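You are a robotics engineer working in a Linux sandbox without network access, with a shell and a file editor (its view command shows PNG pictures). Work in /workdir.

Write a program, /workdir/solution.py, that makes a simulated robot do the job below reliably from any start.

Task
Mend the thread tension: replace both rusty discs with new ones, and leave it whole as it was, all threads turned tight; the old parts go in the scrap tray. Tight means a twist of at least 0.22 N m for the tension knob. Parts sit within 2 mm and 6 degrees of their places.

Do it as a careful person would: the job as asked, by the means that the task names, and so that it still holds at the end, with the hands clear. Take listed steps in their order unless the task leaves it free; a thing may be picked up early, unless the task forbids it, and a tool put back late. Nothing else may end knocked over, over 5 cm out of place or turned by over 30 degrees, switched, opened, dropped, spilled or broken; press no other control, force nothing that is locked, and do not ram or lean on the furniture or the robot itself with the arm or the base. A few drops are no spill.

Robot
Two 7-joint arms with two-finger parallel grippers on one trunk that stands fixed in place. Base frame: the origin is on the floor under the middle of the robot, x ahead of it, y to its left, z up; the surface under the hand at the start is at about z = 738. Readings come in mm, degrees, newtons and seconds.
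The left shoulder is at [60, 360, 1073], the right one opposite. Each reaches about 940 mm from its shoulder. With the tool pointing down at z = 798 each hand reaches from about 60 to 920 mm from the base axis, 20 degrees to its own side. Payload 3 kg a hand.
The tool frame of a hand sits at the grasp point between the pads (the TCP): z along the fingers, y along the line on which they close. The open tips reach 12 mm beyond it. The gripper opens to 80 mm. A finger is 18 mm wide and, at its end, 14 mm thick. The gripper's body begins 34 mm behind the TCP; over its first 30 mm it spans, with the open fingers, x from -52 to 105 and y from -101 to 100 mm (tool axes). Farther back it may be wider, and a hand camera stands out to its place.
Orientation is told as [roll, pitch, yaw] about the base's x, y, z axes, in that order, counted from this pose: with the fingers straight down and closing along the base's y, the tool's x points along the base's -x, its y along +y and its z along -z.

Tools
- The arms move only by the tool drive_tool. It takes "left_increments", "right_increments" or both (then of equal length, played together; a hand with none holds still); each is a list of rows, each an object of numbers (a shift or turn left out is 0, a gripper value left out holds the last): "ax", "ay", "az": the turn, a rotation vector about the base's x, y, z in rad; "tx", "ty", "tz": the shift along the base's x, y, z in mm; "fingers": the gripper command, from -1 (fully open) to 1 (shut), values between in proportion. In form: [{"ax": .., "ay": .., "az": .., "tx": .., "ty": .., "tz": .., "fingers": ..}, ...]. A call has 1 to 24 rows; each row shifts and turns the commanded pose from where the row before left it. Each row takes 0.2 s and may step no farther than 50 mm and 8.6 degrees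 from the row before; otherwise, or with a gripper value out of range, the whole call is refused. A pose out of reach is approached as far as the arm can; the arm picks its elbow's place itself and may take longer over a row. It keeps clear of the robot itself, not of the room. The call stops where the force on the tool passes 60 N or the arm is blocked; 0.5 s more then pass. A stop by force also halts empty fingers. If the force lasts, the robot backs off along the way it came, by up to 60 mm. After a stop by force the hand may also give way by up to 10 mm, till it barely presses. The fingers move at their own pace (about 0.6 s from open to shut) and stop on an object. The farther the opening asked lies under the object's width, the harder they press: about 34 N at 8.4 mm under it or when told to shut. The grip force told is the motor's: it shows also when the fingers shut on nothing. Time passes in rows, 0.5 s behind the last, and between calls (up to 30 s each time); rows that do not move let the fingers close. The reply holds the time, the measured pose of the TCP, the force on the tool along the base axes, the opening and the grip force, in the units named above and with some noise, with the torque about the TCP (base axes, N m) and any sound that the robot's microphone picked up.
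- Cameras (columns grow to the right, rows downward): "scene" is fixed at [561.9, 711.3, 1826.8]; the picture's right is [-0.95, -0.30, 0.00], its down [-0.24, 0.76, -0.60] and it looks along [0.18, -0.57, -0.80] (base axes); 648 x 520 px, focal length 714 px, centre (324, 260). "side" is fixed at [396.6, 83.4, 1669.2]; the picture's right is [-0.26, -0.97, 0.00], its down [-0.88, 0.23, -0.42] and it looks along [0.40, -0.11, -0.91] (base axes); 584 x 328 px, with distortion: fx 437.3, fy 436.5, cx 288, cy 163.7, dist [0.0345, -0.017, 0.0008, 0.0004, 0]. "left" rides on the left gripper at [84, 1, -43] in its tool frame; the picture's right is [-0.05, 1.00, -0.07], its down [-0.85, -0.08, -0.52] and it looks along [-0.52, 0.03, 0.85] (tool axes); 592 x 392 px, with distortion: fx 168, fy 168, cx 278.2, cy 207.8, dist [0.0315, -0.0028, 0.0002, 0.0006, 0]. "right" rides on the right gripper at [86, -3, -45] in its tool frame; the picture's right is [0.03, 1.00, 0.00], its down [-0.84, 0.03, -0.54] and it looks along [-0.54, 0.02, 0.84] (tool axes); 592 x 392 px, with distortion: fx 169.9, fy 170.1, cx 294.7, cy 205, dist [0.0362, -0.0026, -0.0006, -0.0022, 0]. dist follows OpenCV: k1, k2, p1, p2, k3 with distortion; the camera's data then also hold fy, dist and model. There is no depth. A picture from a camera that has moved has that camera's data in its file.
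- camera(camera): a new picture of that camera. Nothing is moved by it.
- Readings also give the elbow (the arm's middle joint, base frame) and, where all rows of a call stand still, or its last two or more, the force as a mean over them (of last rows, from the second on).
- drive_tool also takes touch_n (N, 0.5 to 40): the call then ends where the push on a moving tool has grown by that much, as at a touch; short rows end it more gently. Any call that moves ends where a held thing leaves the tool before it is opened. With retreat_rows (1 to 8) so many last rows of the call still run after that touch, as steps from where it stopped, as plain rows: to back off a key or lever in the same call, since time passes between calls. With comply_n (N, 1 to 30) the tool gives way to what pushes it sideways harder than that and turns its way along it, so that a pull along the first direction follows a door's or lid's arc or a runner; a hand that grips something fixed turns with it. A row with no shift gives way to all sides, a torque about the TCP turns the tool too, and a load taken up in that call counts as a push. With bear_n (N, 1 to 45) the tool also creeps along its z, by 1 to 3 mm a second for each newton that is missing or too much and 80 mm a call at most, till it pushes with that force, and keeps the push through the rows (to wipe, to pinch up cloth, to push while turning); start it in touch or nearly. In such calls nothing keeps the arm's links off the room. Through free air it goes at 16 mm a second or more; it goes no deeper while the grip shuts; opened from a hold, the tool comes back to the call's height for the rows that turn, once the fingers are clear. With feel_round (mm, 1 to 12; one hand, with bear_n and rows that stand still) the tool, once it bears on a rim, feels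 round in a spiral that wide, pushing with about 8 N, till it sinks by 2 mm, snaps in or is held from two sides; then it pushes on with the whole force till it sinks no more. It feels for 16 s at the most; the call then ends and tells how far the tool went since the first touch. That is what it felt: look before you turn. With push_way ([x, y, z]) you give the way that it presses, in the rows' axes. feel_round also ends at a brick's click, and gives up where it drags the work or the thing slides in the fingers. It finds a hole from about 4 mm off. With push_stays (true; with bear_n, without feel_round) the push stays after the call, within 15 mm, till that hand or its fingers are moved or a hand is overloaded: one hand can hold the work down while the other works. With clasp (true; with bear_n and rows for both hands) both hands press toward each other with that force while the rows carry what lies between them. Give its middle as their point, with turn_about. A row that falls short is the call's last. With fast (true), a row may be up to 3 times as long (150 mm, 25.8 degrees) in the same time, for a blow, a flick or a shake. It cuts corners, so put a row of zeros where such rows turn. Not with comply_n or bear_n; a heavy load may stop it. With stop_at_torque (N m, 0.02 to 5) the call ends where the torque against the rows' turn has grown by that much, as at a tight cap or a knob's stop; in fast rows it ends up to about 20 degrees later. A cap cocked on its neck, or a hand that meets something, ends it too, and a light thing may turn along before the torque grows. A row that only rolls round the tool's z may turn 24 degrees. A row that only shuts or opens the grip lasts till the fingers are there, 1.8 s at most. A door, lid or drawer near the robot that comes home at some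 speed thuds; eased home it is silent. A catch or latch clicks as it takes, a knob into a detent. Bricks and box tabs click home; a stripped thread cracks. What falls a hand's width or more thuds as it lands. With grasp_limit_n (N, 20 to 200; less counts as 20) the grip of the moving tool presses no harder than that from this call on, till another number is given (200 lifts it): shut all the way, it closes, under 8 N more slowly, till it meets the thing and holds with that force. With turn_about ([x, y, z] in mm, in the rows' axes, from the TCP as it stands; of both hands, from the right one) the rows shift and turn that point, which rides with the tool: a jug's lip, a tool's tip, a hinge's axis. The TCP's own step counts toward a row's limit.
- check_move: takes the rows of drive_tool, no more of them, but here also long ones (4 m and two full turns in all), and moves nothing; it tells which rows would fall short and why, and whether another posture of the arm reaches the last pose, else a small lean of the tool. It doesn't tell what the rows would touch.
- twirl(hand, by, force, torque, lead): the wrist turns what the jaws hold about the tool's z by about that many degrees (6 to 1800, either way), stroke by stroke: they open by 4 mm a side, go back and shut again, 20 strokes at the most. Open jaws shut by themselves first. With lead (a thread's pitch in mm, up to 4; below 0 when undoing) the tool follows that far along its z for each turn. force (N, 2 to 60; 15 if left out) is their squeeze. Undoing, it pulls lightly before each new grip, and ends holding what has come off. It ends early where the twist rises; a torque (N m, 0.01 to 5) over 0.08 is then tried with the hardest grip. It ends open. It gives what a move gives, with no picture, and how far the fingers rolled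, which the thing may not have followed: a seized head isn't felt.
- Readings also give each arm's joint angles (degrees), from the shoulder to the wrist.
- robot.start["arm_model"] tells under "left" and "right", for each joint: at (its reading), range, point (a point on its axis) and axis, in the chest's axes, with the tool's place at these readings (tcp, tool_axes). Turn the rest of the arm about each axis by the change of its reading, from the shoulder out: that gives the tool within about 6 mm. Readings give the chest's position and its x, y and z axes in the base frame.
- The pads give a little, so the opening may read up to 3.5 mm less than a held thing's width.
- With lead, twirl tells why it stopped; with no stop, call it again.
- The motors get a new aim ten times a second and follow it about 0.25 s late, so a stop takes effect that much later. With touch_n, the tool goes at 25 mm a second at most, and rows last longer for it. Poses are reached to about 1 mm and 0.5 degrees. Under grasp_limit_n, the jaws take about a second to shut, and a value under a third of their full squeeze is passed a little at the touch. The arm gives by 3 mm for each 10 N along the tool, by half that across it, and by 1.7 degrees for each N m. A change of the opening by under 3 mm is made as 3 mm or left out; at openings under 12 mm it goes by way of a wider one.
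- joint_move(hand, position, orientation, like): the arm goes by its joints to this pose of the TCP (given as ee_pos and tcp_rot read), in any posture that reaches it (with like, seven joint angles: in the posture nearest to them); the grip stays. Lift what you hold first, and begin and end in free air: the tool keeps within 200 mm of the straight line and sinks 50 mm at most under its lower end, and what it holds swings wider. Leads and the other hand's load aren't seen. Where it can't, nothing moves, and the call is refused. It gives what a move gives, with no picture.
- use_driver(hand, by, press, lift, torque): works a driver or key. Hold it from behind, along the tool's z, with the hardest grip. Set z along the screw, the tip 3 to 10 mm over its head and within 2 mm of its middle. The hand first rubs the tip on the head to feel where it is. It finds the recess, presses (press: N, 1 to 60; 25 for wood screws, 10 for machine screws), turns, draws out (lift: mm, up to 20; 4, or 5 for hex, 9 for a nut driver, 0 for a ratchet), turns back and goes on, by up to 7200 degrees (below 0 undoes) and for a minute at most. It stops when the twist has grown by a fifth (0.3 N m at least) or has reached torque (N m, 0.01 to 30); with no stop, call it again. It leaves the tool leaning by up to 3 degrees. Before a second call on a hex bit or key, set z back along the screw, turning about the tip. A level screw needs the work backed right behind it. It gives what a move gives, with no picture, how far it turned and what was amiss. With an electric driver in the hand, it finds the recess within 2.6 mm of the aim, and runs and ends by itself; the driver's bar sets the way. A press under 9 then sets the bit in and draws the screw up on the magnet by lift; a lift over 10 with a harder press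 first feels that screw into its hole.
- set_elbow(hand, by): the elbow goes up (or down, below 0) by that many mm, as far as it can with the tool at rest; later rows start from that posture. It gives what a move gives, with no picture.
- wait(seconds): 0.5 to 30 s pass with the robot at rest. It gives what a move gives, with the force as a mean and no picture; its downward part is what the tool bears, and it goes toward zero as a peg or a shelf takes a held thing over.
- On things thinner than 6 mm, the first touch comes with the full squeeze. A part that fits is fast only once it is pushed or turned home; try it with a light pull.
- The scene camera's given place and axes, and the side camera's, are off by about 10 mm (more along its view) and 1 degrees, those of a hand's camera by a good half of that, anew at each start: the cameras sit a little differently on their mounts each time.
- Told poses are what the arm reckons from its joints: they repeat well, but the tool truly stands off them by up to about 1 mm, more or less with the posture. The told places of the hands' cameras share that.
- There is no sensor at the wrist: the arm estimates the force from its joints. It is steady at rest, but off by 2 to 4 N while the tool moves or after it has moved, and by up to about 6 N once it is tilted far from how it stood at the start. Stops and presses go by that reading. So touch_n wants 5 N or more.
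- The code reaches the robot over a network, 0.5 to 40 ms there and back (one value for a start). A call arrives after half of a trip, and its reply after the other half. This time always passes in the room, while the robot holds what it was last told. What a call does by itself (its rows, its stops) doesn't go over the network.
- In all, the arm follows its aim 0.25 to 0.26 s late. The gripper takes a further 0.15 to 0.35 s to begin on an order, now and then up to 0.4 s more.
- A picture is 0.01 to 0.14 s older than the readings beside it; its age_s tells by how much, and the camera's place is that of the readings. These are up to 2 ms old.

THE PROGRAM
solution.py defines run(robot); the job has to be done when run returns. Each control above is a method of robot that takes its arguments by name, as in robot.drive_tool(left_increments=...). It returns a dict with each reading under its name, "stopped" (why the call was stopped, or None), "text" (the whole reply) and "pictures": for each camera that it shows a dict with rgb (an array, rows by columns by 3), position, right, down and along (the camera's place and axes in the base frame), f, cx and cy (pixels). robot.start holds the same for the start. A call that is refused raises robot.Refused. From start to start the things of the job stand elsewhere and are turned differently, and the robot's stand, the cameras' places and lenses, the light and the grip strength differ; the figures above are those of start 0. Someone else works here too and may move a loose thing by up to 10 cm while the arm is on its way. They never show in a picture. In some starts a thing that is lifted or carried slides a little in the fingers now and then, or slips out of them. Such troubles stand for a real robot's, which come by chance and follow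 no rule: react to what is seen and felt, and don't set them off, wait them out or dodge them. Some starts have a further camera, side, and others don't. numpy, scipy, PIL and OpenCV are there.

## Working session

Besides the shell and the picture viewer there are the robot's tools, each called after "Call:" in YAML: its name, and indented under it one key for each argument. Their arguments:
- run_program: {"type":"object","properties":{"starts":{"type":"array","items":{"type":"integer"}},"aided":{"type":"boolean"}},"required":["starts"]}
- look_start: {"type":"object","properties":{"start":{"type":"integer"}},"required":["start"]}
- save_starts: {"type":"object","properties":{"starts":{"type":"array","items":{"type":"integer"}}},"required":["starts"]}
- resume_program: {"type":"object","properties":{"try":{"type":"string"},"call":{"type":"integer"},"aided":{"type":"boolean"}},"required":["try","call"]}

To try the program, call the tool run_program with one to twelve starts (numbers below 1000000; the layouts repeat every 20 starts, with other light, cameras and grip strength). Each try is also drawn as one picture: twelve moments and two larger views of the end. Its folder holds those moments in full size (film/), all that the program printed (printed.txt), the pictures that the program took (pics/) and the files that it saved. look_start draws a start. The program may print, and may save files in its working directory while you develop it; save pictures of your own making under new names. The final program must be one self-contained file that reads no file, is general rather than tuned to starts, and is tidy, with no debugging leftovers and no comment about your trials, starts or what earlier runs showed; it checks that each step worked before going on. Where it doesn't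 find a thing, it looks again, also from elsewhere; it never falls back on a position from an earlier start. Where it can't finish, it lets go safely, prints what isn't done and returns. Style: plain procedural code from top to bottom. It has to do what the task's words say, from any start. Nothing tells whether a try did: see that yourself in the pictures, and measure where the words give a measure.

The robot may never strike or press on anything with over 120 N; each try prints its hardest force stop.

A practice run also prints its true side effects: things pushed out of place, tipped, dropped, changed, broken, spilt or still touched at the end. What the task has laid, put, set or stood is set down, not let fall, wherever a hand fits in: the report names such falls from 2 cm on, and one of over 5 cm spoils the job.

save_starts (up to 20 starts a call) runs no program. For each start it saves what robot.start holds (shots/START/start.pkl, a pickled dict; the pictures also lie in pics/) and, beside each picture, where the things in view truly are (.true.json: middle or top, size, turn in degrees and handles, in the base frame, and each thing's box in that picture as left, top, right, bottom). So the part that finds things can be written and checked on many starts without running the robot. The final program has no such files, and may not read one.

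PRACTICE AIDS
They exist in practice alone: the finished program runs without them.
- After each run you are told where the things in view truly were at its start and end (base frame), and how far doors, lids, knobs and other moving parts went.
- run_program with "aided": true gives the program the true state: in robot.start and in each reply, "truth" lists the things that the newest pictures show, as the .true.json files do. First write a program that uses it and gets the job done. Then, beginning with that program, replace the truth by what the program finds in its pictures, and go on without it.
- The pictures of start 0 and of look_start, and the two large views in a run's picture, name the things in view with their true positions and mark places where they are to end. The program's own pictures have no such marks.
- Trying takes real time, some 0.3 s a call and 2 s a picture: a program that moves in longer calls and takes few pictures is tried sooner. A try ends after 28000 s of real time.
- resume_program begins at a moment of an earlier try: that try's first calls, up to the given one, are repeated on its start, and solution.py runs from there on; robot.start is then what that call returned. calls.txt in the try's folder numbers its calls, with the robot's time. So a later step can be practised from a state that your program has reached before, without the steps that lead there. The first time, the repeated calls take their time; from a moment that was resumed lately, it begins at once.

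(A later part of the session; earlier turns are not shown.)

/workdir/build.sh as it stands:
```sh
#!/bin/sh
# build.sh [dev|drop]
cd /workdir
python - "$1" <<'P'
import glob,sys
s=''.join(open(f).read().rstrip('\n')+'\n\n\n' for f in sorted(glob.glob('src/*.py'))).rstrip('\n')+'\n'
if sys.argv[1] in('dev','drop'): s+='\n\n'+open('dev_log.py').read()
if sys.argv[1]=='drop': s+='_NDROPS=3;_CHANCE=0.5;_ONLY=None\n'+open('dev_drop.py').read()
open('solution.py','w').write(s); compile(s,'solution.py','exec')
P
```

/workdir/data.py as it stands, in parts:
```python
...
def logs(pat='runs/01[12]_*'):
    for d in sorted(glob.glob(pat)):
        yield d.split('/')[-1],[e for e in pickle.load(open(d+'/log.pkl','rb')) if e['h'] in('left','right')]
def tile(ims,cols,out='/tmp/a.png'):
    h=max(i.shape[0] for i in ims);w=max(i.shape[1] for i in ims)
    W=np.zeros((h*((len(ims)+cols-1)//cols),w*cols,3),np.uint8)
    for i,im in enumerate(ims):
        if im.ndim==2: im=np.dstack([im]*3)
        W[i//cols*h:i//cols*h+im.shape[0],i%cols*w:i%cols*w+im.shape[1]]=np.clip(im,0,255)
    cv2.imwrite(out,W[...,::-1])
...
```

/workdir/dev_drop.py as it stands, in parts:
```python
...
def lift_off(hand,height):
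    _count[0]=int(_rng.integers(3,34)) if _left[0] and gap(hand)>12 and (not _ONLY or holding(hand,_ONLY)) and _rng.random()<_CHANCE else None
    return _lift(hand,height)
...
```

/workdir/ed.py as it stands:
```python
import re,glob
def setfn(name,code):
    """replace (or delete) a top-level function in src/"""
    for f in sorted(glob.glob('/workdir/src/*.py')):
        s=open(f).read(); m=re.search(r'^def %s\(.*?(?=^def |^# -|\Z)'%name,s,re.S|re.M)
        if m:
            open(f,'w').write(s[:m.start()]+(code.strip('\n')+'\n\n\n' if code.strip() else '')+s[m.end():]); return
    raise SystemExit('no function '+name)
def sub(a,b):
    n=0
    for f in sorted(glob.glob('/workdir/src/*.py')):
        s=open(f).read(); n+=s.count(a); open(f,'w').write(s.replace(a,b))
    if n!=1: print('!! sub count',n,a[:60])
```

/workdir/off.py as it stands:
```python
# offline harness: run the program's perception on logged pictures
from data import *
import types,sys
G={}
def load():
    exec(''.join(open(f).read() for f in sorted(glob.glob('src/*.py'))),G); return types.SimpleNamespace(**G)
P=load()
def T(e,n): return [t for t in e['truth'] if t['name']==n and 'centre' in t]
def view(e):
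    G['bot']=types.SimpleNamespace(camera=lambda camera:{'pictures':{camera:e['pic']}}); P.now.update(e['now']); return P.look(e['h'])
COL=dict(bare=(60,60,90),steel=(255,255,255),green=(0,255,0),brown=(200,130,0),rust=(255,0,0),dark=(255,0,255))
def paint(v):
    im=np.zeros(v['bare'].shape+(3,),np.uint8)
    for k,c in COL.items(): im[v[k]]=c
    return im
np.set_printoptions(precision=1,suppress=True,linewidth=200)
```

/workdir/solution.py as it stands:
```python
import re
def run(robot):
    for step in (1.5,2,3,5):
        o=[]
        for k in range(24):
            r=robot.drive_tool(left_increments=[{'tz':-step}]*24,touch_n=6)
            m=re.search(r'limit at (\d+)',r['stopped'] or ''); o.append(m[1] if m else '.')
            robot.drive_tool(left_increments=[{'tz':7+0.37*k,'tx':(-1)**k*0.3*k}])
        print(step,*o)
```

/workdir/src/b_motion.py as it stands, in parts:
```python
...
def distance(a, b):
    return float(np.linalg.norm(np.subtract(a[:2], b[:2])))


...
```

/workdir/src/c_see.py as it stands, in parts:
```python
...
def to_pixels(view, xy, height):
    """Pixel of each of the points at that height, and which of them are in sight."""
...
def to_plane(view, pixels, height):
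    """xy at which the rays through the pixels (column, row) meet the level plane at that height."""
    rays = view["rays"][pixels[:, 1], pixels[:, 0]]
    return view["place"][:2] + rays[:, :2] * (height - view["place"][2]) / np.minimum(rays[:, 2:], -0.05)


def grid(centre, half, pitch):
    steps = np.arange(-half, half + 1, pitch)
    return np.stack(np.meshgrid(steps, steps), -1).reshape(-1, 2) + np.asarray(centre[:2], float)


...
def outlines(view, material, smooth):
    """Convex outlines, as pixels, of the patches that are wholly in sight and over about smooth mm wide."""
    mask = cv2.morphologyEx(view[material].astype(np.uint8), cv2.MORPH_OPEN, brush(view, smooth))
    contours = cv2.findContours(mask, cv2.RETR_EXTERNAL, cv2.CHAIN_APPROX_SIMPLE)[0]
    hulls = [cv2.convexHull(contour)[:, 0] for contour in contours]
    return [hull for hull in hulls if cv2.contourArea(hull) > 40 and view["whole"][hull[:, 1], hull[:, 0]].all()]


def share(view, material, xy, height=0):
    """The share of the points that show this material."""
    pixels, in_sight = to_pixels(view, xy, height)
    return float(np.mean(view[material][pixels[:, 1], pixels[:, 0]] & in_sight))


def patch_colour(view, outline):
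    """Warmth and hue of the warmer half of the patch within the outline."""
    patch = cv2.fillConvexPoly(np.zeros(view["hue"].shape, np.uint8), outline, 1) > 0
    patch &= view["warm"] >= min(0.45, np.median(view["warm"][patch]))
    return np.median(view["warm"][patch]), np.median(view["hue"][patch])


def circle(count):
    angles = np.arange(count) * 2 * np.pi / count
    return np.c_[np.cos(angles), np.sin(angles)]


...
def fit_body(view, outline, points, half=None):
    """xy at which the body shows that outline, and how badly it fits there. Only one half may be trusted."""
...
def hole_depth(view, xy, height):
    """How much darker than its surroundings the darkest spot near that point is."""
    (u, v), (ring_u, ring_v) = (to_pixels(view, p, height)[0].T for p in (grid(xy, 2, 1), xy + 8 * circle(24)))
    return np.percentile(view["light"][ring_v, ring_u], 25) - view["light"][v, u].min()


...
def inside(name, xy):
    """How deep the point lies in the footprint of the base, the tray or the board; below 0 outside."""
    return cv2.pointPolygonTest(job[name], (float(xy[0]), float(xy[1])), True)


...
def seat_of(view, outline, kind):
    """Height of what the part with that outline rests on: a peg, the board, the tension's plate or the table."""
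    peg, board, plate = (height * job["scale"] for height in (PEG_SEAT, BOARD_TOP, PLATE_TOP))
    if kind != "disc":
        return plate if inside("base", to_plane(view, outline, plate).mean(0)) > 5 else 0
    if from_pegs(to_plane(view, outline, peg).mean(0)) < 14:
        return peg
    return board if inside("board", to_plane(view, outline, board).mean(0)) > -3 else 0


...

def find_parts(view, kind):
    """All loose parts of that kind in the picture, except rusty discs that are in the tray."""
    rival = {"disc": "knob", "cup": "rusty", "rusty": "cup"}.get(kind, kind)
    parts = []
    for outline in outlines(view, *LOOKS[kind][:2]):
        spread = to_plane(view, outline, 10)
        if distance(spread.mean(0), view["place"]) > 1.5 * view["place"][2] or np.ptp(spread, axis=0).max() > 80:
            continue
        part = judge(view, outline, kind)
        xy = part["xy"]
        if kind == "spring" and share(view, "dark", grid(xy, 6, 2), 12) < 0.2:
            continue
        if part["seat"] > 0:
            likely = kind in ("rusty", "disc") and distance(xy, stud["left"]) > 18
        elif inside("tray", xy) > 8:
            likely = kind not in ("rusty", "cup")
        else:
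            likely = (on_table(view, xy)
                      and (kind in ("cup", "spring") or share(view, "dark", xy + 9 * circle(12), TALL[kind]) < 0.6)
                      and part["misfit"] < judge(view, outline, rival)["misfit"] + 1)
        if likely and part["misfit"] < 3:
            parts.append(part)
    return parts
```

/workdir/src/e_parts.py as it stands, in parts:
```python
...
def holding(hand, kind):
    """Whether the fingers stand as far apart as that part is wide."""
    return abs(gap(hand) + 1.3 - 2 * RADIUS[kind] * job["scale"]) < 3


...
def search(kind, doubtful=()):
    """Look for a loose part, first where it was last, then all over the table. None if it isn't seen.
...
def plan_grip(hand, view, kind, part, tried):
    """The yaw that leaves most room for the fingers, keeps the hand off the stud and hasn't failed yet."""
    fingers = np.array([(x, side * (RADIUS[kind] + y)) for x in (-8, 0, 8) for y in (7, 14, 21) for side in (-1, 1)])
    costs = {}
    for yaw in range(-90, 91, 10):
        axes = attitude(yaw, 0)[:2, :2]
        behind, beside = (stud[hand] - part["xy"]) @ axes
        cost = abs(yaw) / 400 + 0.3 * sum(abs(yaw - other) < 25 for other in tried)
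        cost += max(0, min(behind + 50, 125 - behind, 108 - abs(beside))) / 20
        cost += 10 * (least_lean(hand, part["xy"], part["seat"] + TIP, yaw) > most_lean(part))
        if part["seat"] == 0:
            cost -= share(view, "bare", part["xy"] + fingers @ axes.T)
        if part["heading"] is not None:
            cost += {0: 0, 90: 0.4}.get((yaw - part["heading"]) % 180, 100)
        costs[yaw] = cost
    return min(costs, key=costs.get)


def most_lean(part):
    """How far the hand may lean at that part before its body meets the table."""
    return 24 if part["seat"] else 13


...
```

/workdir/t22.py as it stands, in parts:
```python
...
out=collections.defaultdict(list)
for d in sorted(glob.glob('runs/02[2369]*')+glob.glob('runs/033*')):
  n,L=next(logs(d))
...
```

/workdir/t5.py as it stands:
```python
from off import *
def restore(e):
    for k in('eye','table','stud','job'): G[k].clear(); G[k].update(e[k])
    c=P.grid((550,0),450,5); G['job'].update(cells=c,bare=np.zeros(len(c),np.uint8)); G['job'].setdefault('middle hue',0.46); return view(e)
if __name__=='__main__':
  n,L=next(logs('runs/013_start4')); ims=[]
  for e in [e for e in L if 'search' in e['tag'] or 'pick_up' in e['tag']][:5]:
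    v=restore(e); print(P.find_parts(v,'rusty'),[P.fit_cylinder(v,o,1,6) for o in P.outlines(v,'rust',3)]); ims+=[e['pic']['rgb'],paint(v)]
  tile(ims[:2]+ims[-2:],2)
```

```bash
cd /workdir && python - <<'P'
from ed import *
sub('peg).mean(0)) < 14:','peg).mean(0)) < 10:')
sub('''        if part["seat"] == 0:
            cost -= share(view, "bare", part["xy"] + fingers @ axes.T)
''','''        tips = part["xy"] + fingers @ axes.T
        cost -= min(1, min(map(from_pegs, tips)) / 18) if part["seat"] else share(view, "bare", tips)
''')
sub('return 24 if part["seat"] else 13','return min(13 + 0.6 * part["seat"], 24)')
s=open('dev_drop.py').read()
s=s.replace("(not _ONLY or holding(hand,_ONLY))","(not _ONLY or _kind[0]==_ONLY)").replace("integers(3,34)","integers(*_SPAN)")
s+='''_kind=[None]; _pick0=pick_up
def pick_up(hand,kind,*a):
    _kind[0]=kind; r=_pick0(hand,kind,*a); _kind[0]=None; return r
_fit0=fit
def fit(kind,seat):
    if _ONLY=='disc' and kind=='cup': raise RuntimeError('discs ok')
    return _fit0(kind,seat)
'''
open('dev_drop.py','w').write(s)
s=open('build.sh').read()
s=s.replace("in('dev','drop')","in('dev','drop','disc')").replace("_ONLY=None\\n'+open('dev_drop.py').read()","_ONLY=None;_SPAN=(3,34)\\n'+open('dev_drop.py').read()\nif sys.argv[1]=='disc': s+='_NDROPS=4;_CHANCE=0.8;_ONLY=\"disc\";_SPAN=(4,25)\\n'+open('dev_drop.py').read()")
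open('build.sh','w').write(s)
P
./build.sh disc; tail -30 solution.py | cut -c1-160
```

```text
        _LOG.append(dict(tag=_who(),h=camera,pic=r['pictures'][camera],truth=r.get('truth',[]),now={k:v for k,v in now.items() if k.startswith(('left','right','
        _t('# pic',len(_LOG)-1,camera,_who(),*[f"{t['name'][-6:].replace(' ','_')}{[int(v) for v in t['centre']]}{t['tilt'] or ''}".replace(' ','') for t in _tr
        return r
    try: _run(_ty.SimpleNamespace(start=robot.start,drive_tool=_drive,camera=_cam,wait=robot.wait,Refused=robot.Refused,joint_move=robot.joint_move,check_move=r
    except Exception: print(_tb.format_exc()[-700:])
    finally: _pk.dump(_LOG,open('log.pkl','wb')); _t('* end',_short({k:v for k,v in job.items() if k in('scale','knob top')}),_short(eye),_short(table),_short(s
_NDROPS=4;_CHANCE=0.8;_ONLY="disc";_SPAN=(4,25)
_rng=np.random.default_rng(); _left=[_NDROPS]; _count=[None]
_lift=lift_off
def lift_off(hand,height):
    _count[0]=int(_rng.integers(*_SPAN)) if _left[0] and gap(hand)>12 and (not _ONLY or _kind[0]==_ONLY) and _rng.random()<_CHANCE else None
    return _lift(hand,height)
_drive0=drive
def drive(hand,rows,**lim):
    if _count[0] is not None and (any(r.get('fingers',1)<1 for r in rows) or 'bear_n' in lim or lim.get('touch_n')==6): _count[0]=None
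    if _count[0] is not None:
        k=_count[0]
        if k<min(len(rows),20):
            _count[0]=None; _left[0]-=1; _t('* DROP left the tool',k,len(rows))
            rows=[dict(r) for r in rows[:k+2]]+[{},{},{}]; rows[k]['fingers']=1-(gap(hand)+8)/40
            _drive0(hand,rows); _drive0(hand,[{'fingers':1},{}]); return False
        _count[0]-=min(len(rows),20)
    return _drive0(hand,rows,**lim)
_kind=[None]; _pick0=pick_up
def pick_up(hand,kind,*a):
    _kind[0]=kind; r=_pick0(hand,kind,*a); _kind[0]=None; return r
_fit0=fit
def fit(kind,seat):
    if _ONLY=='disc' and kind=='cup': raise RuntimeError('discs ok')
    return _fit0(kind,seat)
```

Call:
run_program:
  starts: [220,221,222,223,224,225,226,227]
  aided: true

```text
start 220: the program ran to its end; ended at 523 s after 299 calls; force stops 0; side effects: none; picture: runs/047_start220/film.png
truly, at the start (base frame, mm): tension disc middle [782.0, -177.0, 759.0], turned -93.0 degrees; tension disc middle [790.0, -243.0, 759.0], turned 113.0 degrees; spring cup middle [770.0, 15.0, 806.0], turned -103.0 degrees; tension spring middle [770.0, 15.0, 818.0], turned -103.0 degrees; tension knob middle [770.0, 15.0, 841.0], turned 68.0 degrees; rusty disc middle [770.0, 15.0, 800.0], turned -103.0 degrees; scrap tray top [761.0, 198.0, 742.0], turned -133.0 degrees; scrap tray middle [761.0, 198.0, 750.0], turned -133.0 degrees; peg board middle [786.0, -210.0, 751.0], turned -83.0 degrees
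truly, at the end (base frame, mm): tension disc middle [771.0, 14.0, 796.0], turned -93.0 degrees; tension disc middle [771.0, -17.0, 784.0], turned 113.0 degrees; spring cup middle [591.0, 15.0, 742.0], turned -104.0 degrees; tension spring middle [591.0, 15.0, 754.0], turned -103.0 degrees; tension knob middle [591.0, 95.0, 749.0], turned 164.0 degrees; rusty disc middle [768.0, 198.0, 744.0], turned -104.0 degrees; rusty disc middle [768.0, 198.0, 747.0], turned -103.0 degrees; scrap tray top [761.0, 198.0, 742.0], turned -133.0 degrees; ratchet strap middle [389.0, -793.0, 753.0], turned -103.0 degrees
Stopped: the disc was not found
Not done: the tension is not whole and tight with two new discs.

start 221: the program ran to its end; ended at 599 s after 345 calls; force stops 0; side effects: none; picture: runs/047_start221/film.png
truly, at the start (base frame, mm): tension disc middle [834.0, -202.0, 756.0], turned -64.0 degrees; tension disc middle [846.0, -269.0, 756.0], turned -71.0 degrees; spring cup middle [782.0, 11.0, 805.0], turned -76.0 degrees; tension spring middle [782.0, 11.0, 818.0], turned -76.0 degrees; tension knob middle [782.0, 11.0, 843.0], turned 109.0 degrees; rusty disc middle [782.0, 11.0, 795.0], turned -76.0 degrees; rusty disc middle [782.0, 11.0, 799.0], turned -76.0 degrees; scrap tray top [706.0, 194.0, 739.0], turned -43.0 degrees; scrap tray middle [706.0, 194.0, 747.0], turned -43.0 degrees
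truly, at the end (base frame, mm): tension disc middle [783.0, 11.0, 795.0], turned -144.0 degrees; tension disc middle [783.0, 11.0, 799.0], turned 6.0 degrees; spring cup middle [605.0, 9.0, 739.0], turned -76.0 degrees; tension spring middle [605.0, 9.0, 752.0], turned -76.0 degrees; tension knob middle [605.0, 89.0, 746.0], turned -159.0 degrees; rusty disc middle [711.0, 193.0, 741.0], turned -76.0 degrees; rusty disc middle [711.0, 193.0, 745.0], turned -75.0 degrees; scrap tray top [706.0, 194.0, 739.0], turned -43.0 degrees
Stopped: discs ok
Not done: the tension is not whole and tight with two new discs.

start 222: the program ran to its end; ended at 846 s after 538 calls; force stops 0; side effects: none; picture: runs/047_start222/film.png
truly, at the start (base frame, mm): tension disc middle [789.0, -115.0, 752.0], turned 79.0 degrees; tension disc middle [771.0, -179.0, 752.0], turned 79.0 degrees; spring cup middle [713.0, 101.0, 800.0], turned -83.0 degrees; tension spring middle [713.0, 101.0, 812.0], turned -83.0 degrees; tension knob middle [713.0, 101.0, 836.0], turned -13.0 degrees; rusty disc middle [713.0, 101.0, 790.0], turned -83.0 degrees; rusty disc middle [713.0, 101.0, 794.0], turned -83.0 degrees; scrap tray top [683.0, 275.0, 735.0], turned -53.0 degrees; scrap tray middle [683.0, 275.0, 743.0], turned -53.0 degrees; peg board middle [780.0, -148.0, 744.0], turned -106.0 degrees; leaflet middle [947.0, 230.0, 863.0], turned -79.0 degrees
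truly, at the end (base frame, mm): tension disc middle [789.0, -104.0, 756.0], turned 38.0 degrees; tension disc middle [747.0, -115.0, 738.0], turned 68.0 degrees; spring cup middle [535.0, 100.0, 735.0], turned -83.0 degrees; tension spring middle [535.0, 100.0, 747.0], turned -83.0 degrees; tension knob middle [536.0, 179.0, 742.0], turned -105.0 degrees; rusty disc middle [688.0, 275.0, 737.0], turned -84.0 degrees; rusty disc middle [687.0, 275.0, 741.0], turned -84.0 degrees; scrap tray top [685.0, 275.0, 735.0], turned -53.0 degrees; scrap tray middle [685.0, 275.0, 743.0], turned -53.0 degrees
Stopped: the disc could not be picked up
Not done: the tension is not whole and tight with two new discs.

start 223: the program ran to its end; ended at 659 s after 374 calls; force stops 0; side effects: none; picture: runs/047_start223/film.png
truly, at the start (base frame, mm): tension disc middle [697.0, -163.0, 759.0], turned -56.0 degrees; tension disc middle [747.0, -215.0, 759.0], turned -63.0 degrees; spring cup middle [728.0, 58.0, 811.0], turned -79.0 degrees; tension spring middle [728.0, 58.0, 824.0], turned -79.0 degrees; tension knob middle [728.0, 58.0, 849.0], turned -79.0 degrees; rusty disc middle [728.0, 58.0, 800.0], turned -79.0 degrees; rusty disc middle [728.0, 58.0, 804.0], turned -79.0 degrees; scrap tray top [590.0, 205.0, 740.0], turned -74.0 degrees; scrap tray middle [590.0, 205.0, 747.0], turned -74.0 degrees; peg board middle [722.0, -189.0, 750.0], turned -47.0 degrees
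truly, at the end (base frame, mm): tension disc middle [740.0, 21.0, 787.0], turned -30.0 degrees; tension disc middle [728.0, 58.0, 800.0], turned -68.0 degrees; spring cup middle [551.0, 59.0, 740.0], turned -79.0 degrees; tension spring middle [551.0, 59.0, 753.0], turned -79.0 degrees; tension knob middle [505.0, 115.0, 748.0], turned -165.0 degrees; rusty disc middle [593.0, 203.0, 742.0], turned -79.0 degrees; rusty disc middle [594.0, 203.0, 746.0], turned -80.0 degrees; scrap tray top [591.0, 205.0, 740.0], turned -74.0 degrees; scrap tray middle [591.0, 205.0, 747.0], turned -74.0 degrees
Stopped: the disc was not found
Not done: the tension is not whole and tight with two new discs.

start 224: the program ran to its end; ended at 442 s after 262 calls; force stops 0; side effects: none; picture: runs/047_start224/film.png
truly, at the start (base frame, mm): tension disc middle [784.0, -242.0, 768.0], turned 109.0 degrees; tension disc middle [786.0, -309.0, 768.0], turned -69.0 degrees; spring cup middle [786.0, -96.0, 816.0], turned -89.0 degrees; tension spring middle [786.0, -96.0, 828.0], turned -89.0 degrees; tension knob middle [786.0, -96.0, 853.0], turned 141.0 degrees; rusty disc middle [786.0, -96.0, 806.0], turned -89.0 degrees; rusty disc middle [786.0, -96.0, 810.0], turned -89.0 degrees; scrap tray top [765.0, 106.0, 750.0], turned -87.0 degrees; scrap tray middle [765.0, 106.0, 758.0], turned -87.0 degrees; peg board middle [785.0, -275.0, 760.0], turned -88.0 degrees
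truly, at the end (base frame, mm): tension disc middle [786.0, -96.0, 806.0], turned 109.0 degrees; tension disc middle [786.0, -96.0, 810.0], turned -67.0 degrees; spring cup middle [605.0, -95.0, 751.0], turned -77.0 degrees; tension spring middle [604.0, -95.0, 763.0], turned -83.0 degrees; tension knob middle [605.0, -14.0, 758.0], turned 47.0 degrees; rusty disc middle [759.0, 100.0, 756.0], turned -66.0 degrees; scrap tray top [766.0, 107.0, 750.0], turned -88.0 degrees
Stopped: discs ok
Not done: the tension is not whole and tight with two new discs.

start 225: the program ran to its end; ended at 490 s after 299 calls; force stops 0; side effects: none; picture: runs/047_start225/film.png
truly, at the start (base frame, mm): tension disc middle [640.0, -269.0, 767.0], turned -65.0 degrees; tension disc middle [636.0, -335.0, 767.0], turned 93.0 degrees; spring cup middle [668.0, -106.0, 814.0], turned -96.0 degrees; tension spring middle [668.0, -106.0, 826.0], turned -96.0 degrees; tension knob middle [668.0, -106.0, 849.0], turned 157.0 degrees; rusty disc middle [668.0, -106.0, 804.0], turned -96.0 degrees; rusty disc middle [668.0, -106.0, 808.0], turned -96.0 degrees; scrap tray top [633.0, 74.0, 750.0], turned -112.0 degrees; scrap tray middle [633.0, 74.0, 759.0], turned -112.0 degrees; peg board middle [638.0, -302.0, 759.0], turned -93.0 degrees
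truly, at the end (base frame, mm): tension disc middle [668.0, -106.0, 804.0], turned -142.0 degrees; tension disc middle [662.0, -140.0, 792.0], turned 96.0 degrees; spring cup middle [491.0, -105.0, 751.0], turned -97.0 degrees; tension spring middle [491.0, -107.0, 764.0], turned -98.0 degrees; tension knob middle [491.0, -25.0, 757.0], turned -108.0 degrees; rusty disc middle [649.0, 78.0, 752.0], turned -96.0 degrees; rusty disc middle [650.0, 79.0, 756.0], turned -96.0 degrees; scrap tray top [633.0, 75.0, 750.0], turned -112.0 degrees; peg board middle [638.0, -302.0, 759.0], turned -94.0 degrees
Stopped: the disc was not found
Not done: the tension is not whole and tight with two new discs.

start 226: the program ran to its end; ended at 598 s after 347 calls; force stops 0; side effects: none; picture: runs/047_start226/film.png
truly, at the start (base frame, mm): tension disc middle [555.0, -174.0, 751.0], turned 129.0 degrees; tension disc middle [591.0, -229.0, 751.0], turned -61.0 degrees; spring cup middle [724.0, 13.0, 799.0], turned -101.0 degrees; tension spring middle [724.0, 13.0, 811.0], turned -101.0 degrees; tension knob middle [724.0, 13.0, 834.0], turned 4.0 degrees; rusty disc middle [724.0, 13.0, 789.0], turned -101.0 degrees; rusty disc middle [724.0, 13.0, 793.0], turned -101.0 degrees; scrap tray top [763.0, 265.0, 734.0], turned -115.0 degrees; peg board middle [573.0, -201.0, 744.0], turned -56.0 degrees; scrap tray middle [763.0, 265.0, 743.0], turned -115.0 degrees; leaflet middle [918.0, -133.0, 873.0], turned -90.0 degrees
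truly, at the end (base frame, mm): 
Stopped: the disc was not found
Not done: the tension is not whole and tight with two new discs.

start 227: the program ran to its end; ended at 611 s after 348 calls; force stops 0; side effects: none; picture: runs/047_start227/film.png
truly, at the start (base frame, mm): tension disc middle [723.0, 149.0, 757.0], turned -58.0 degrees; tension disc middle [697.0, 216.0, 757.0], turned 120.0 degrees; spring cup middle [742.0, -100.0, 809.0], turned -91.0 degrees; tension spring middle [742.0, -100.0, 822.0], turned -91.0 degrees; tension knob middle [742.0, -100.0, 848.0], turned -118.0 degrees; rusty disc middle [742.0, -100.0, 798.0], turned -91.0 degrees; rusty disc middle [742.0, -100.0, 802.0], turned -91.0 degrees; scrap tray top [626.0, -251.0, 738.0], turned 52.0 degrees; scrap tray middle [626.0, -251.0, 747.0], turned 52.0 degrees; peg board middle [709.0, 182.0, 749.0], turned 111.0 degrees
truly, at the end (base frame, mm): tension disc middle [730.0, 151.0, 759.0], turned -61.0 degrees; tension disc middle [742.0, -100.0, 798.0], turned 132.0 degrees; spring cup middle [560.0, -100.0, 739.0], turned -91.0 degrees; tension spring middle [560.0, -101.0, 752.0], turned -91.0 degrees; tension knob middle [561.0, -20.0, 746.0], turned -26.0 degrees; rusty disc middle [630.0, -250.0, 745.0], turned -92.0 degrees; scrap tray top [626.0, -251.0, 738.0], turned 52.0 degrees; scrap tray middle [626.0, -251.0, 747.0], turned 52.0 degrees
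Stopped: the disc was not found
Not done: the tension is not whole and tight with two new discs.
```

```bash
cd /workdir && cat > dr.py <<'P'
import glob,re,sys
for f in sorted(glob.glob(sys.argv[1]+'/trace.txt')):
    L=open(f).read().split('\n'); print('==',f.split('/')[1]); on=False; o=''
    for i,l in enumerate(L):
        if 'DROP' in l or ('left the tool' in l and 'DROP' not in L[i-1] and 'DROP' not in L[i-2]):
            if o: print(o)
            on=True; first=True; o=' drop@'+l.split()[0]
        elif on and '# pic' in l and first:
            first=False; o+=' pic'+l.split()[3]+' '+' '.join(re.findall(r'n_disc(\S+)',l))
        elif on and '* pick_up' in l: o+=' P(s%s,y%s)%s'%(re.search(r'seat:(\d+)',l)[1],re.search(r'\}, (-?\d+)',l)[1],'-' if l.endswith('None') else '+')
        elif on and '* search' in l and l.endswith('None'): o+=' NOTSEEN'
        elif on and '* thread_on' in l: o+=' T'+('+' if l.endswith('True') else '-')
    print(o)
P
python dr.py 'runs/047*'
```

```text
== 047_start220
 drop@342.2 pic21 [782,-177,759] [772,-18,784] P(s18,y0)+
 drop@392.1 pic23 [778,-103,740] [772,-18,784] P(s0,y0)+ T+ NOTSEEN
== 047_start221
 drop@328.9 pic21 [810,-94,737] [846,-269,756] P(s0,y50)- P(s0,y10)- P(s0,y80)+ T+ P(s19,y0)+
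 drop@489.3 pic29 [783,11,795] [805,-93,737] P(s0,y60)+ T+
== 047_start222
 drop@346.3 pic21 [789,-115,752] [751,-116,739]155 P(s19,y0)+
 drop@392.7 pic23 [789,-111,754]53 [751,-117,739]157 P(s19,y40)-
== 047_start223
 drop@360.9 pic21 [697,-161,759] [747,-215,759] P(s21,y0)+
 drop@407.9 pic23 [735,-66,738] [747,-215,759]
 drop@461.2 P(s0,y0)- pic25 [755,-34,738] [747,-215,759] P(s0,y90)+
 drop@486.6 pic27 [740,21,787] [747,-215,759] P(s21,y0)+
 drop@535.8 pic29 [740,21,787] [747,-214,759] P(s21,y0)+ T+ NOTSEEN
== 047_start224
 drop@336.8 pic21 [785,-241,768] [786,-309,768] P(s19,y0)+
 drop@374.4 T- pic23 [786,-96,806] [786,-309,768] P(s19,y0)+ T+
== 047_start225
 drop@315.7 pic21 [640,-269,767] [635,-336,767] P(s18,y0)+
 drop@351.0 pic23 [640,-269,767] [662,-140,792] P(s18,y0)+
 drop@390.3 T- pic25 [539,-109,748]180 [662,-140,792] P(s0,y0)+ T+ NOTSEEN
== 047_start226
 drop@346.8 P(s18,y0)- pic22 [555,-174,751] [591,-229,751] P(s18,y-30)+
 drop@366.5 pic24 [703,-6,777]180 [591,-229,751] P(s18,y0)+
 drop@410.1 pic26 [703,-6,777]180 [622,-186,732]180 P(s0,y30)+
 drop@467.9 pic28 [703,-6,777]180 [623,-186,732]180 P(s0,y30)+ T+ NOTSEEN
== 047_start227
 drop@334.4 pic21 [723,149,757] [717,82,737] P(s0,y-40)+
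 drop@395.0 pic23 [723,149,757] [717,83,737] P(s20,y0)+
 drop@437.2 pic25 [730,151,759]52 [717,83,737] P(s0,y-40)+
 drop@496.9 pic27 [730,151,759]52 [726,25,737] P(s0,y0)+ T+ NOTSEEN
```

```bash
cd /workdir && cat > t23.py <<'P'
from t5 import *
ims=[]
for n,idx in (('220',(21,)),('223',(27,)),('225',(23,)),('226',(24,)),('222',(23,24)),('227',(25,))):
  _,L=next(logs('runs/047_start'+n))
  for i in idx:
    e=L[i]; v=restore(e)
    for t in T(e,'tension disc'):
        h=t['centre'][2]-P.table[e['h']]
        if h>35 or t['tilt'] not in(0,180):
            (u,w),=P.to_pixels(v,np.array([t['centre'][:2]]),h)[0]
            c=lambda im:cv2.resize(cv2.getRectSubPix(im,(130,100),(float(u),float(w))),None,fx=3,fy=3,interpolation=cv2.INTER_CUBIC)
            ims.append(lab(c(e['pic']['rgb']),f"{n} {i} h{h/P.job['scale']:.1f} t{t['tilt']}"))
tile(ims,3)
P
python t23.py
```

```text
(no output)
```

View /tmp/a.png

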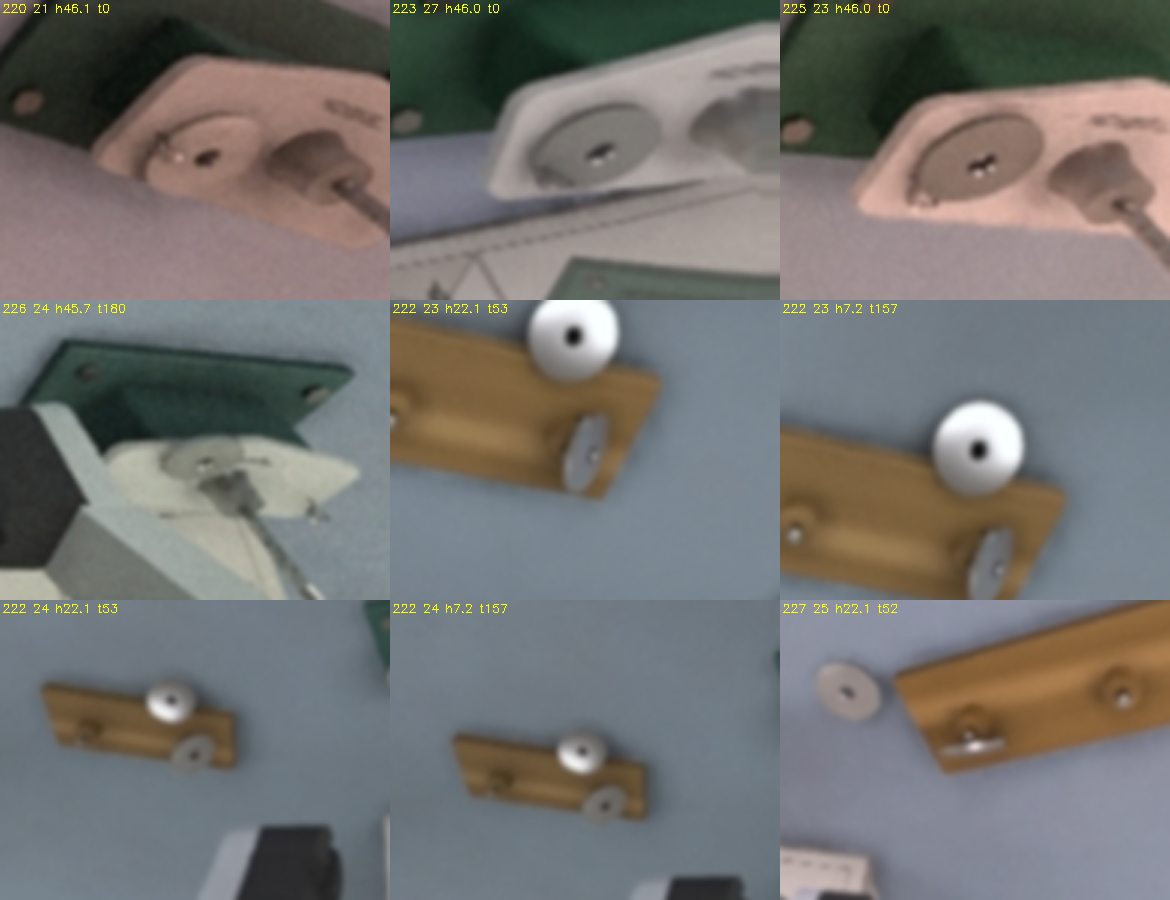

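```bash
cd /workdir && cat > t24.py <<'P'
from t5 import *
import sys
def scores(view):
    s=P.job['scale']; places=P.grid(P.stud['left'],80,1)
    pixels,in_sight=P.to_pixels(view,places,(P.PLATE_TOP+3)*s)
    light=view['light'][pixels[:,1],pixels[:,0]]
    hole,face,inner,outer=(np.array([np.roll(light,k) for k in np.rint(r*s*P.circle(24)).astype(int)@(1,161)]) for r in (1,7,13,17))
    a=np.percentile(face,25,axis=0)-hole.mean(0)
    b=np.percentile(abs(outer-inner),35,axis=0)
    d=np.linalg.norm(places-P.stud['left'],axis=1)
    ok=in_sight&view['whole'][pixels[:,1],pixels[:,0]]&(d>20*s)&(d<55*s)
    flat=face.std(0)
    return places,a*ok,b,flat
if __name__=='__main__':
  pos=[];neg=[]
  for d in sorted(glob.glob('runs/047*')+glob.glob('runs/033*')+glob.glob('runs/029*')):
    n,L=next(logs(d))
    for i,e in enumerate(L):
        if not e['stud'] or not e['tag'].endswith('fetch<fit'): continue
        if P.distance(e['now'][e['h']+'_ee_pos'],e['stud']['left'])>190: continue
        v=restore(e)
        if P.distance(v['place'],P.stud['left'])>1.0*v['place'][2]: continue
        pl,a,b,f=scores(v)
        t=[t for t in T(e,'tension disc') if 40<(t['centre'][2]-P.table[e['h']])/P.job['scale']<50]
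        sc=np.minimum(a,2*b)-f; k=sc.argmax()
        r=(round(float(sc[k]),2),round(float(a[k]),2),round(float(b[k]),2),round(float(f[k]),2),n[9:],i,int(v['place'][2]))
        if t: pos.append(r+(np.round(pl[k]-t[0]['centre'][:2],1).tolist(),))
        else: neg.append(r+(np.round(pl[k]-P.stud['left']).tolist(),))
  print(*pos,sep='\n'); print(len(neg)); print(*sorted(neg)[-8:],sep='\n')
P
python t24.py
```

```text
(0.22, 0.74, 0.12, 0.02, '220', 24, 157, [0.9, 1.4])
(0.09, 0.19, 0.06, 0.04, '220', 26, 294, [-0.1, -0.6])
(0.14, 0.38, 0.09, 0.04, '220', 27, 223, [0.9, 0.4])
(0.23, 0.53, 0.13, 0.03, '220', 29, 234, [2.9, 2.4])
(0.18, 0.2, 0.12, 0.02, '223', 32, 283, [-0.5, -0.3])
(0.13, 0.34, 0.16, 0.2, '223', 33, 215, [-47.5, 20.7])
(0.27, 0.38, 0.15, 0.02, '223', 35, 222, [-2.5, -0.3])
(0.05, 0.12, 0.06, 0.06, '225', 26, 280, [-13.4, 26.2])
(0.09, 0.12, 0.07, 0.03, '225', 29, 280, [1.6, -0.8])
(0.36, 0.49, 0.21, 0.06, '225', 30, 221, [-1.4, 0.2])
(0.35, 0.4, 0.2, 0.04, '225', 32, 220, [1.6, -0.8])
59
(0.18, 0.25, 0.1, 0.02, '226', 31, 287, [-16.0, -21.0])
(0.2, 0.38, 0.22, 0.18, '227', 33, 218, [-47.0, 14.0])
(0.25, 0.42, 0.24, 0.17, '113', 19, 195, [-46.0, 8.0])
(0.25, 0.45, 0.21, 0.16, '113', 21, 194, [-46.0, 8.0])
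(0.25, 0.49, 0.2, 0.16, '93', 19, 199, [-47.0, 8.0])
(0.27, 0.42, 0.27, 0.15, '93', 21, 199, [-45.0, 7.0])
(0.27, 0.5, 0.16, 0.05, '226', 32, 234, [-24.0, -20.0])
(0.34, 0.54, 0.19, 0.05, '226', 34, 227, [-21.0, -19.0])
```

```bash
cd /workdir && python - <<'P'
from ed import *
sub('''def find_parts(view, kind):''','''def find_on_plate(view):
    """The new disc that lies on the tension's plate, if any. Being of its colour, it is told by its hole and rim."""
    scale = job["scale"]
    places = grid(stud["left"], 75, 1)
    pixels, in_sight = to_pixels(view, places, (PLATE_TOP + 3) * scale)
    light = view["light"][pixels[:, 1], pixels[:, 0]].reshape(151, 151)
    rings = (np.rint(radius * scale * circle(24)).astype(int) for radius in (1, 7, 13, 17))
    hole, face, inner, outer = (np.array([np.roll(light, shift, (0, 1)).ravel() for shift in ring]) for ring in rings)
    contrast = np.minimum(face.mean(0) - hole.mean(0), 2 * np.percentile(abs(outer - inner), 35, axis=0))
    beside_post = abs(np.linalg.norm(places - stud["left"], axis=1) / scale - 37) < 17
    score = (contrast - 2 * face.std(0)) * (beside_post & in_sight & view["whole"][pixels[:, 1], pixels[:, 0]])
    xy = places[score.argmax()]
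    if score.max() < 0.07 or inside("base", xy) < 3 or distance(xy, view["place"]) > 1.5 * view["place"][2]:
        return []
    return [{"xy": xy, "seat": PLATE_TOP * scale, "misfit": 2, "upright": True, "heading": None}]


def find_parts(view, kind):''')
sub('''    parts = []
    for outline in outlines(view, *LOOKS''','''    parts = find_on_plate(view) if kind == "disc" else []
    for outline in outlines(view, *LOOKS''')
P
cat > t25.py <<'P'
from t5 import *
import sys,multiprocessing as mp
src=open('src/c_see.py').read()
import re
exec(re.search(r'def find_on_plate.*?(?=^def )',src,re.S|re.M)[0].replace('"misfit": 2','"misfit": round(float(score.max()),2)').replace('< 0.07','< 0.03'),G)
def f(d):
    n,L=next(logs(d)); o=[]
    known=[t for e in L if e['stud'] for t in T(e,'tension disc') if 40<(t['centre'][2]-e['table'][e['h']])/e['job']['scale']<50]
    for i,e in enumerate(L):
        if not e['stud'] or not e['tag'].endswith('fetch<fit'): continue
        v=restore(e); F=G['find_on_plate'](v)
        if F and known and P.distance(F[0]['xy'],known[0]['centre'])<6: o.append(('hit',n[9:],i,F[0]['misfit'],round(P.distance(F[0]['xy'],known[0]['centre']),1)))
        elif F: o.append(('FP',n[9:],i,F[0]['misfit'],np.round(F[0]['xy']-P.stud['left']).tolist()))
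    return o
with mp.Pool(6) as p:
    for o in p.map(f,sorted(glob.glob('runs/047*')+glob.glob('runs/033*')+glob.glob('runs/02[2369]*'))):
        if o: print(*o)
P
python t25.py; grep -n "search\|find_parts\|pick_up" runs/047_start222/trace.txt | grep '\*' | tail -32 | head -14 | cut -c1-220
```

```text
('FP', '67', 21, 0.04, [-57.0, 13.0])
('FP', '93', 20, 0.05, [-40.0, -38.0]) ('FP', '93', 21, 0.22, [-45.0, 7.0])
('hit', '220', 21, 0.23, 3.6) ('hit', '220', 22, 0.08, 4.5) ('hit', '220', 23, 0.23, 3.1) ('hit', '220', 24, 0.2, 1.7) ('hit', '220', 25, 0.26, 3.6) ('hit', '220', 26, 0.06, 3.6) ('hit', '220', 27, 0.1, 1.5) ('hit', '220', 29, 0.2, 3.9)
('FP', '221', 24, 0.05, [-33.0, -37.0]) ('FP', '221', 26, 0.04, [-34.0, -34.0]) ('FP', '221', 30, 0.06, [-33.0, -40.0])
('hit', '223', 27, 0.23, 3.1) ('hit', '223', 29, 0.2, 3.0) ('hit', '223', 31, 0.15, 3.5) ('hit', '223', 32, 0.17, 0.6) ('hit', '223', 33, 0.07, 5.1) ('hit', '223', 35, 0.25, 2.5)
('hit', '225', 23, 0.37, 4.1) ('hit', '225', 25, 0.4, 2.7) ('hit', '225', 28, 0.26, 3.6) ('hit', '225', 29, 0.08, 1.9) ('hit', '225', 30, 0.29, 1.4) ('hit', '225', 32, 0.32, 1.9)
('hit', '226', 32, 0.22, 2.4) ('hit', '226', 34, 0.29, 0.7)
('FP', '227', 31, 0.04, [16.0, -16.0]) ('FP', '227', 33, 0.08, [-47.0, 14.0])
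564:709.2 * find_parts ({view}, disc) -> ({xy:[ 749.7 -115.1] seat:0 misfit:1.20 upright:True heading:None})
567:712.0 * find_parts ({view}, disc) -> ({xy:[ 804.2 -116.6] seat:9.54 misfit:2.75 upright:True heading:None})
572:720.1 * find_parts ({view}, disc) -> ()
575:723.0 * find_parts ({view}, disc) -> ()
579:726.9 * find_parts ({view}, disc) -> ({xy:[ 797.3 -109.3] seat:9.54 misfit:2.98 upright:True heading:None}, {xy:[ 748.8 -116.4] seat:0 misfit:1.80 upright:True heading:None})
585:736.1 * find_parts ({view}, disc) -> ()
586:736.1 * search (disc, ([537.5 183. ], [ 754.1 -115.7], [ 803.8 -116.1], [ 749.7 -115.2], [ 750.  -114.9], [ 749.5 -115. ], [ 749.6 -115.1], [ 749.5 -115.1], [ 749.8 -115.2])) -> {xy:[ 749.7 -115.1] seat:0 misfit:1.20
590:740.5 * find_parts ({view}, disc) -> ()
594:742.9 * find_parts ({view}, disc) -> ({xy:[ 749.5 -114.9] seat:0 misfit:1.09 upright:True heading:None})
598:746.5 * find_parts ({view}, disc) -> ({xy:[ 794.5 -108.4] seat:19.08 misfit:2.23 upright:True heading:None})
604:755.3 * find_parts ({view}, disc) -> ()
607:758.1 * find_parts ({view}, disc) -> ()
610:761.3 * find_parts ({view}, disc) -> ({xy:[ 798.1 -108.7] seat:9.54 misfit:2.73 upright:True heading:None}, {xy:[ 748.7 -116.4] seat:0 misfit:1.97 upright:True heading:None})
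616:769.1 * find_parts ({view}, disc) -> ()
```

```bash
cd /workdir && python - <<'P'
from ed import *
setfn('find_on_plate','''
def find_on_plate(view):
    """The new disc that lies on the tension's plate, if any. Being of its colour, it is told by its hole and rim."""
    scale = job["scale"]
    places = grid(stud["left"], 75, 1)
    pixels, in_sight = to_pixels(view, places, (PLATE_TOP + 3) * scale)
    u, v = pixels.T
    light = view["light"][v, u].reshape(151, 151)
    rings = (np.rint(radius * scale * circle(24)).astype(int) for radius in (1, 7, 13, 17))
    hole, face, inner, outer = (np.array([np.roll(light, shift, (0, 1)).ravel() for shift in ring]) for ring in rings)
    contrast = np.minimum(face.mean(0) - hole.mean(0), 2 * np.percentile(abs(outer - inner), 35, axis=0))
    beside_post = abs(np.linalg.norm(places - stud["left"], axis=1) / scale - 37) < 17
    score = (contrast - 2 * face.std(0)) * (beside_post & in_sight & view["whole"][v, u] & ~view["green"][v, u])
    xy = places[score.argmax()]
    if score.max() < 0.08 or distance(xy, view["place"]) > 1.5 * view["place"][2]:
        return []
    return [{"xy": xy, "seat": PLATE_TOP * scale, "misfit": 2, "upright": True, "heading": None}]
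''')
setfn('body','''
def body(rims, seat=0, tilt=0, heading=0):
    """Points round the rims of a part that stands on the seat, or has tipped over by tilt toward heading."""
    points = np.vstack([np.c_[radius * circle(36), np.full(36, height)] for radius, height in rims]) * job["scale"]
    if tilt:
        points[:, 2] -= points[[0, -1], 2].mean()
        points = Rotation.from_euler("yz", [tilt, heading], degrees=True).apply(points)
        points[:, 2] -= points[:, 2].min()
    return points + (0, 0, seat)
''')
setfn('judge','''
def fit_tipped(view, outline, rims, seat, tilts):
    """The best fit of a part that has tipped over by one of the tilts."""
    fits = []
    for tilt in tilts:
        for heading in range(-180, 180, 10):
            xy, misfit = fit_body(view, outline, body(rims, seat, tilt, heading))
            fits.append({"xy": xy, "seat": seat, "misfit": misfit, "upright": False, "heading": heading})
    return min(fits, key=lambda part: part["misfit"])


def judge(view, outline, kind):
    """Where and how a part of that kind would lie to show that outline, and how badly it fits."""
    _, _, rims, half = LOOKS[kind]
    seat = seat_of(view, outline, kind)
    xy, misfit = fit_body(view, outline, body(rims, seat), half)
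    hole = hole_depth(view, xy, seat + TALL[kind] * job["scale"])
    part = tipped = {"xy": xy, "seat": seat, "misfit": misfit, "upright": True, "heading": None}
    if kind in ("cup", "rusty"):
        redder = patch_colour(view, outline)[1] - job["middle hue"]
        part["misfit"] += 20 * max(0, redder if kind == "cup" else -redder)
    elif kind == "disc":
        part["misfit"] += 0 if seat else 5 * max(0, 0.35 - hole)
        if misfit > 0.8 and inside("board", xy) > -20:  # it may lean on the board or on a peg
            tipped = fit_tipped(view, outline, rims, min(seat, BOARD_TOP * job["scale"]), (25, 40, 55, 70))
            tipped["misfit"] += 0.5
    elif kind == "knob" and hole > 0.8:
        part["upright"] = False
    else:
        tipped = fit_tipped(view, outline, rims, seat, [90])
        tipped["misfit"] *= 0.65  # a lying part fits its model less well
    return tipped if tipped["misfit"] < part["misfit"] else part
''')
P
cat > t26.py <<'P'
from t5 import *
import sys,multiprocessing as mp
def f(d):
    n,L=next(logs(d)); o=[]
    for i,e in enumerate(L):
        if not e['stud'] or not e['tag'].endswith('fetch<fit'): continue
        ts=[t for t in T(e,'tension disc') if t['tilt'] not in(0,180)]
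        if not ts or i>int(sys.argv[2]): continue
        v=restore(e); F=P.find_parts(v,'disc')
        for t in ts:
            if P.distance(t['centre'],v['place'])>1.2*v['place'][2]: continue
            g=[x for x in F if P.distance(x['xy'],t['centre'])<20]
            s=f"{n[9:]} {i} {e['tag'][:4]} t{t['tilt']} "
            if g: s+=f"err{np.round(g[0]['xy']-t['centre'][:2])} seat{g[0]['seat']:.0f} m{g[0]['misfit']:.1f} hd{g[0]['heading']}"
            else:
                J=[P.judge(v,o_,'disc') for o_ in P.outlines(v,'steel',12) if P.distance(P.to_plane(v,o_,15).mean(0),t['centre'])<20]
                s+='-- '+str([(round(j['misfit'],1),round(j['seat']),j['heading']) for j in J])
            o.append(s)
    return o
with mp.Pool(6) as p:
    for o in p.map(f,sorted(glob.glob(sys.argv[1]))):
        if o: print(*o,sep='\n')
P
python t26.py 'runs/047*' 33
```

```text
222 21 sear t155 err[ 2. -0.] seat0 m1.2 hd-150
222 22 look t155 err[ 1. -1.] seat0 m1.2 hd-180
222 23 sear t53 err[5. 1.] seat10 m1.7 hd110
222 23 sear t157 err[1. 0.] seat0 m1.2 hd-150
222 24 sear t157 err[-3.  3.] seat0 m1.1 hd140
222 26 sear t53 err[4. 1.] seat10 m1.8 hd100
222 26 sear t157 err[-1. -0.] seat0 m1.1 hd-170
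222 27 look t53 -- []
222 27 look t157 err[-4. -0.] seat0 m0.7 hd-180
222 28 sear t53 err[5. 1.] seat10 m1.9 hd100
222 28 sear t157 err[1. 0.] seat0 m1.2 hd-150
222 29 sear t157 err[-0.  2.] seat0 m1.5 hd130
222 32 sear t53 err[ 1. -0.] seat10 m1.3 hd100
222 32 sear t157 err[-6.  1.] seat0 m1.0 hd170
222 33 look t53 err[ 4. -0.] seat10 m1.0 hd100
222 33 look t157 err[ 3. -0.] seat0 m1.1 hdNone
227 25 sear t52 -- []
227 26 look t52 -- []
227 27 sear t52 -- []
227 28 look t52 -- []
227 29 sear t52 -- []
227 30 sear t52 -- []
227 31 sear t52 -- []
```

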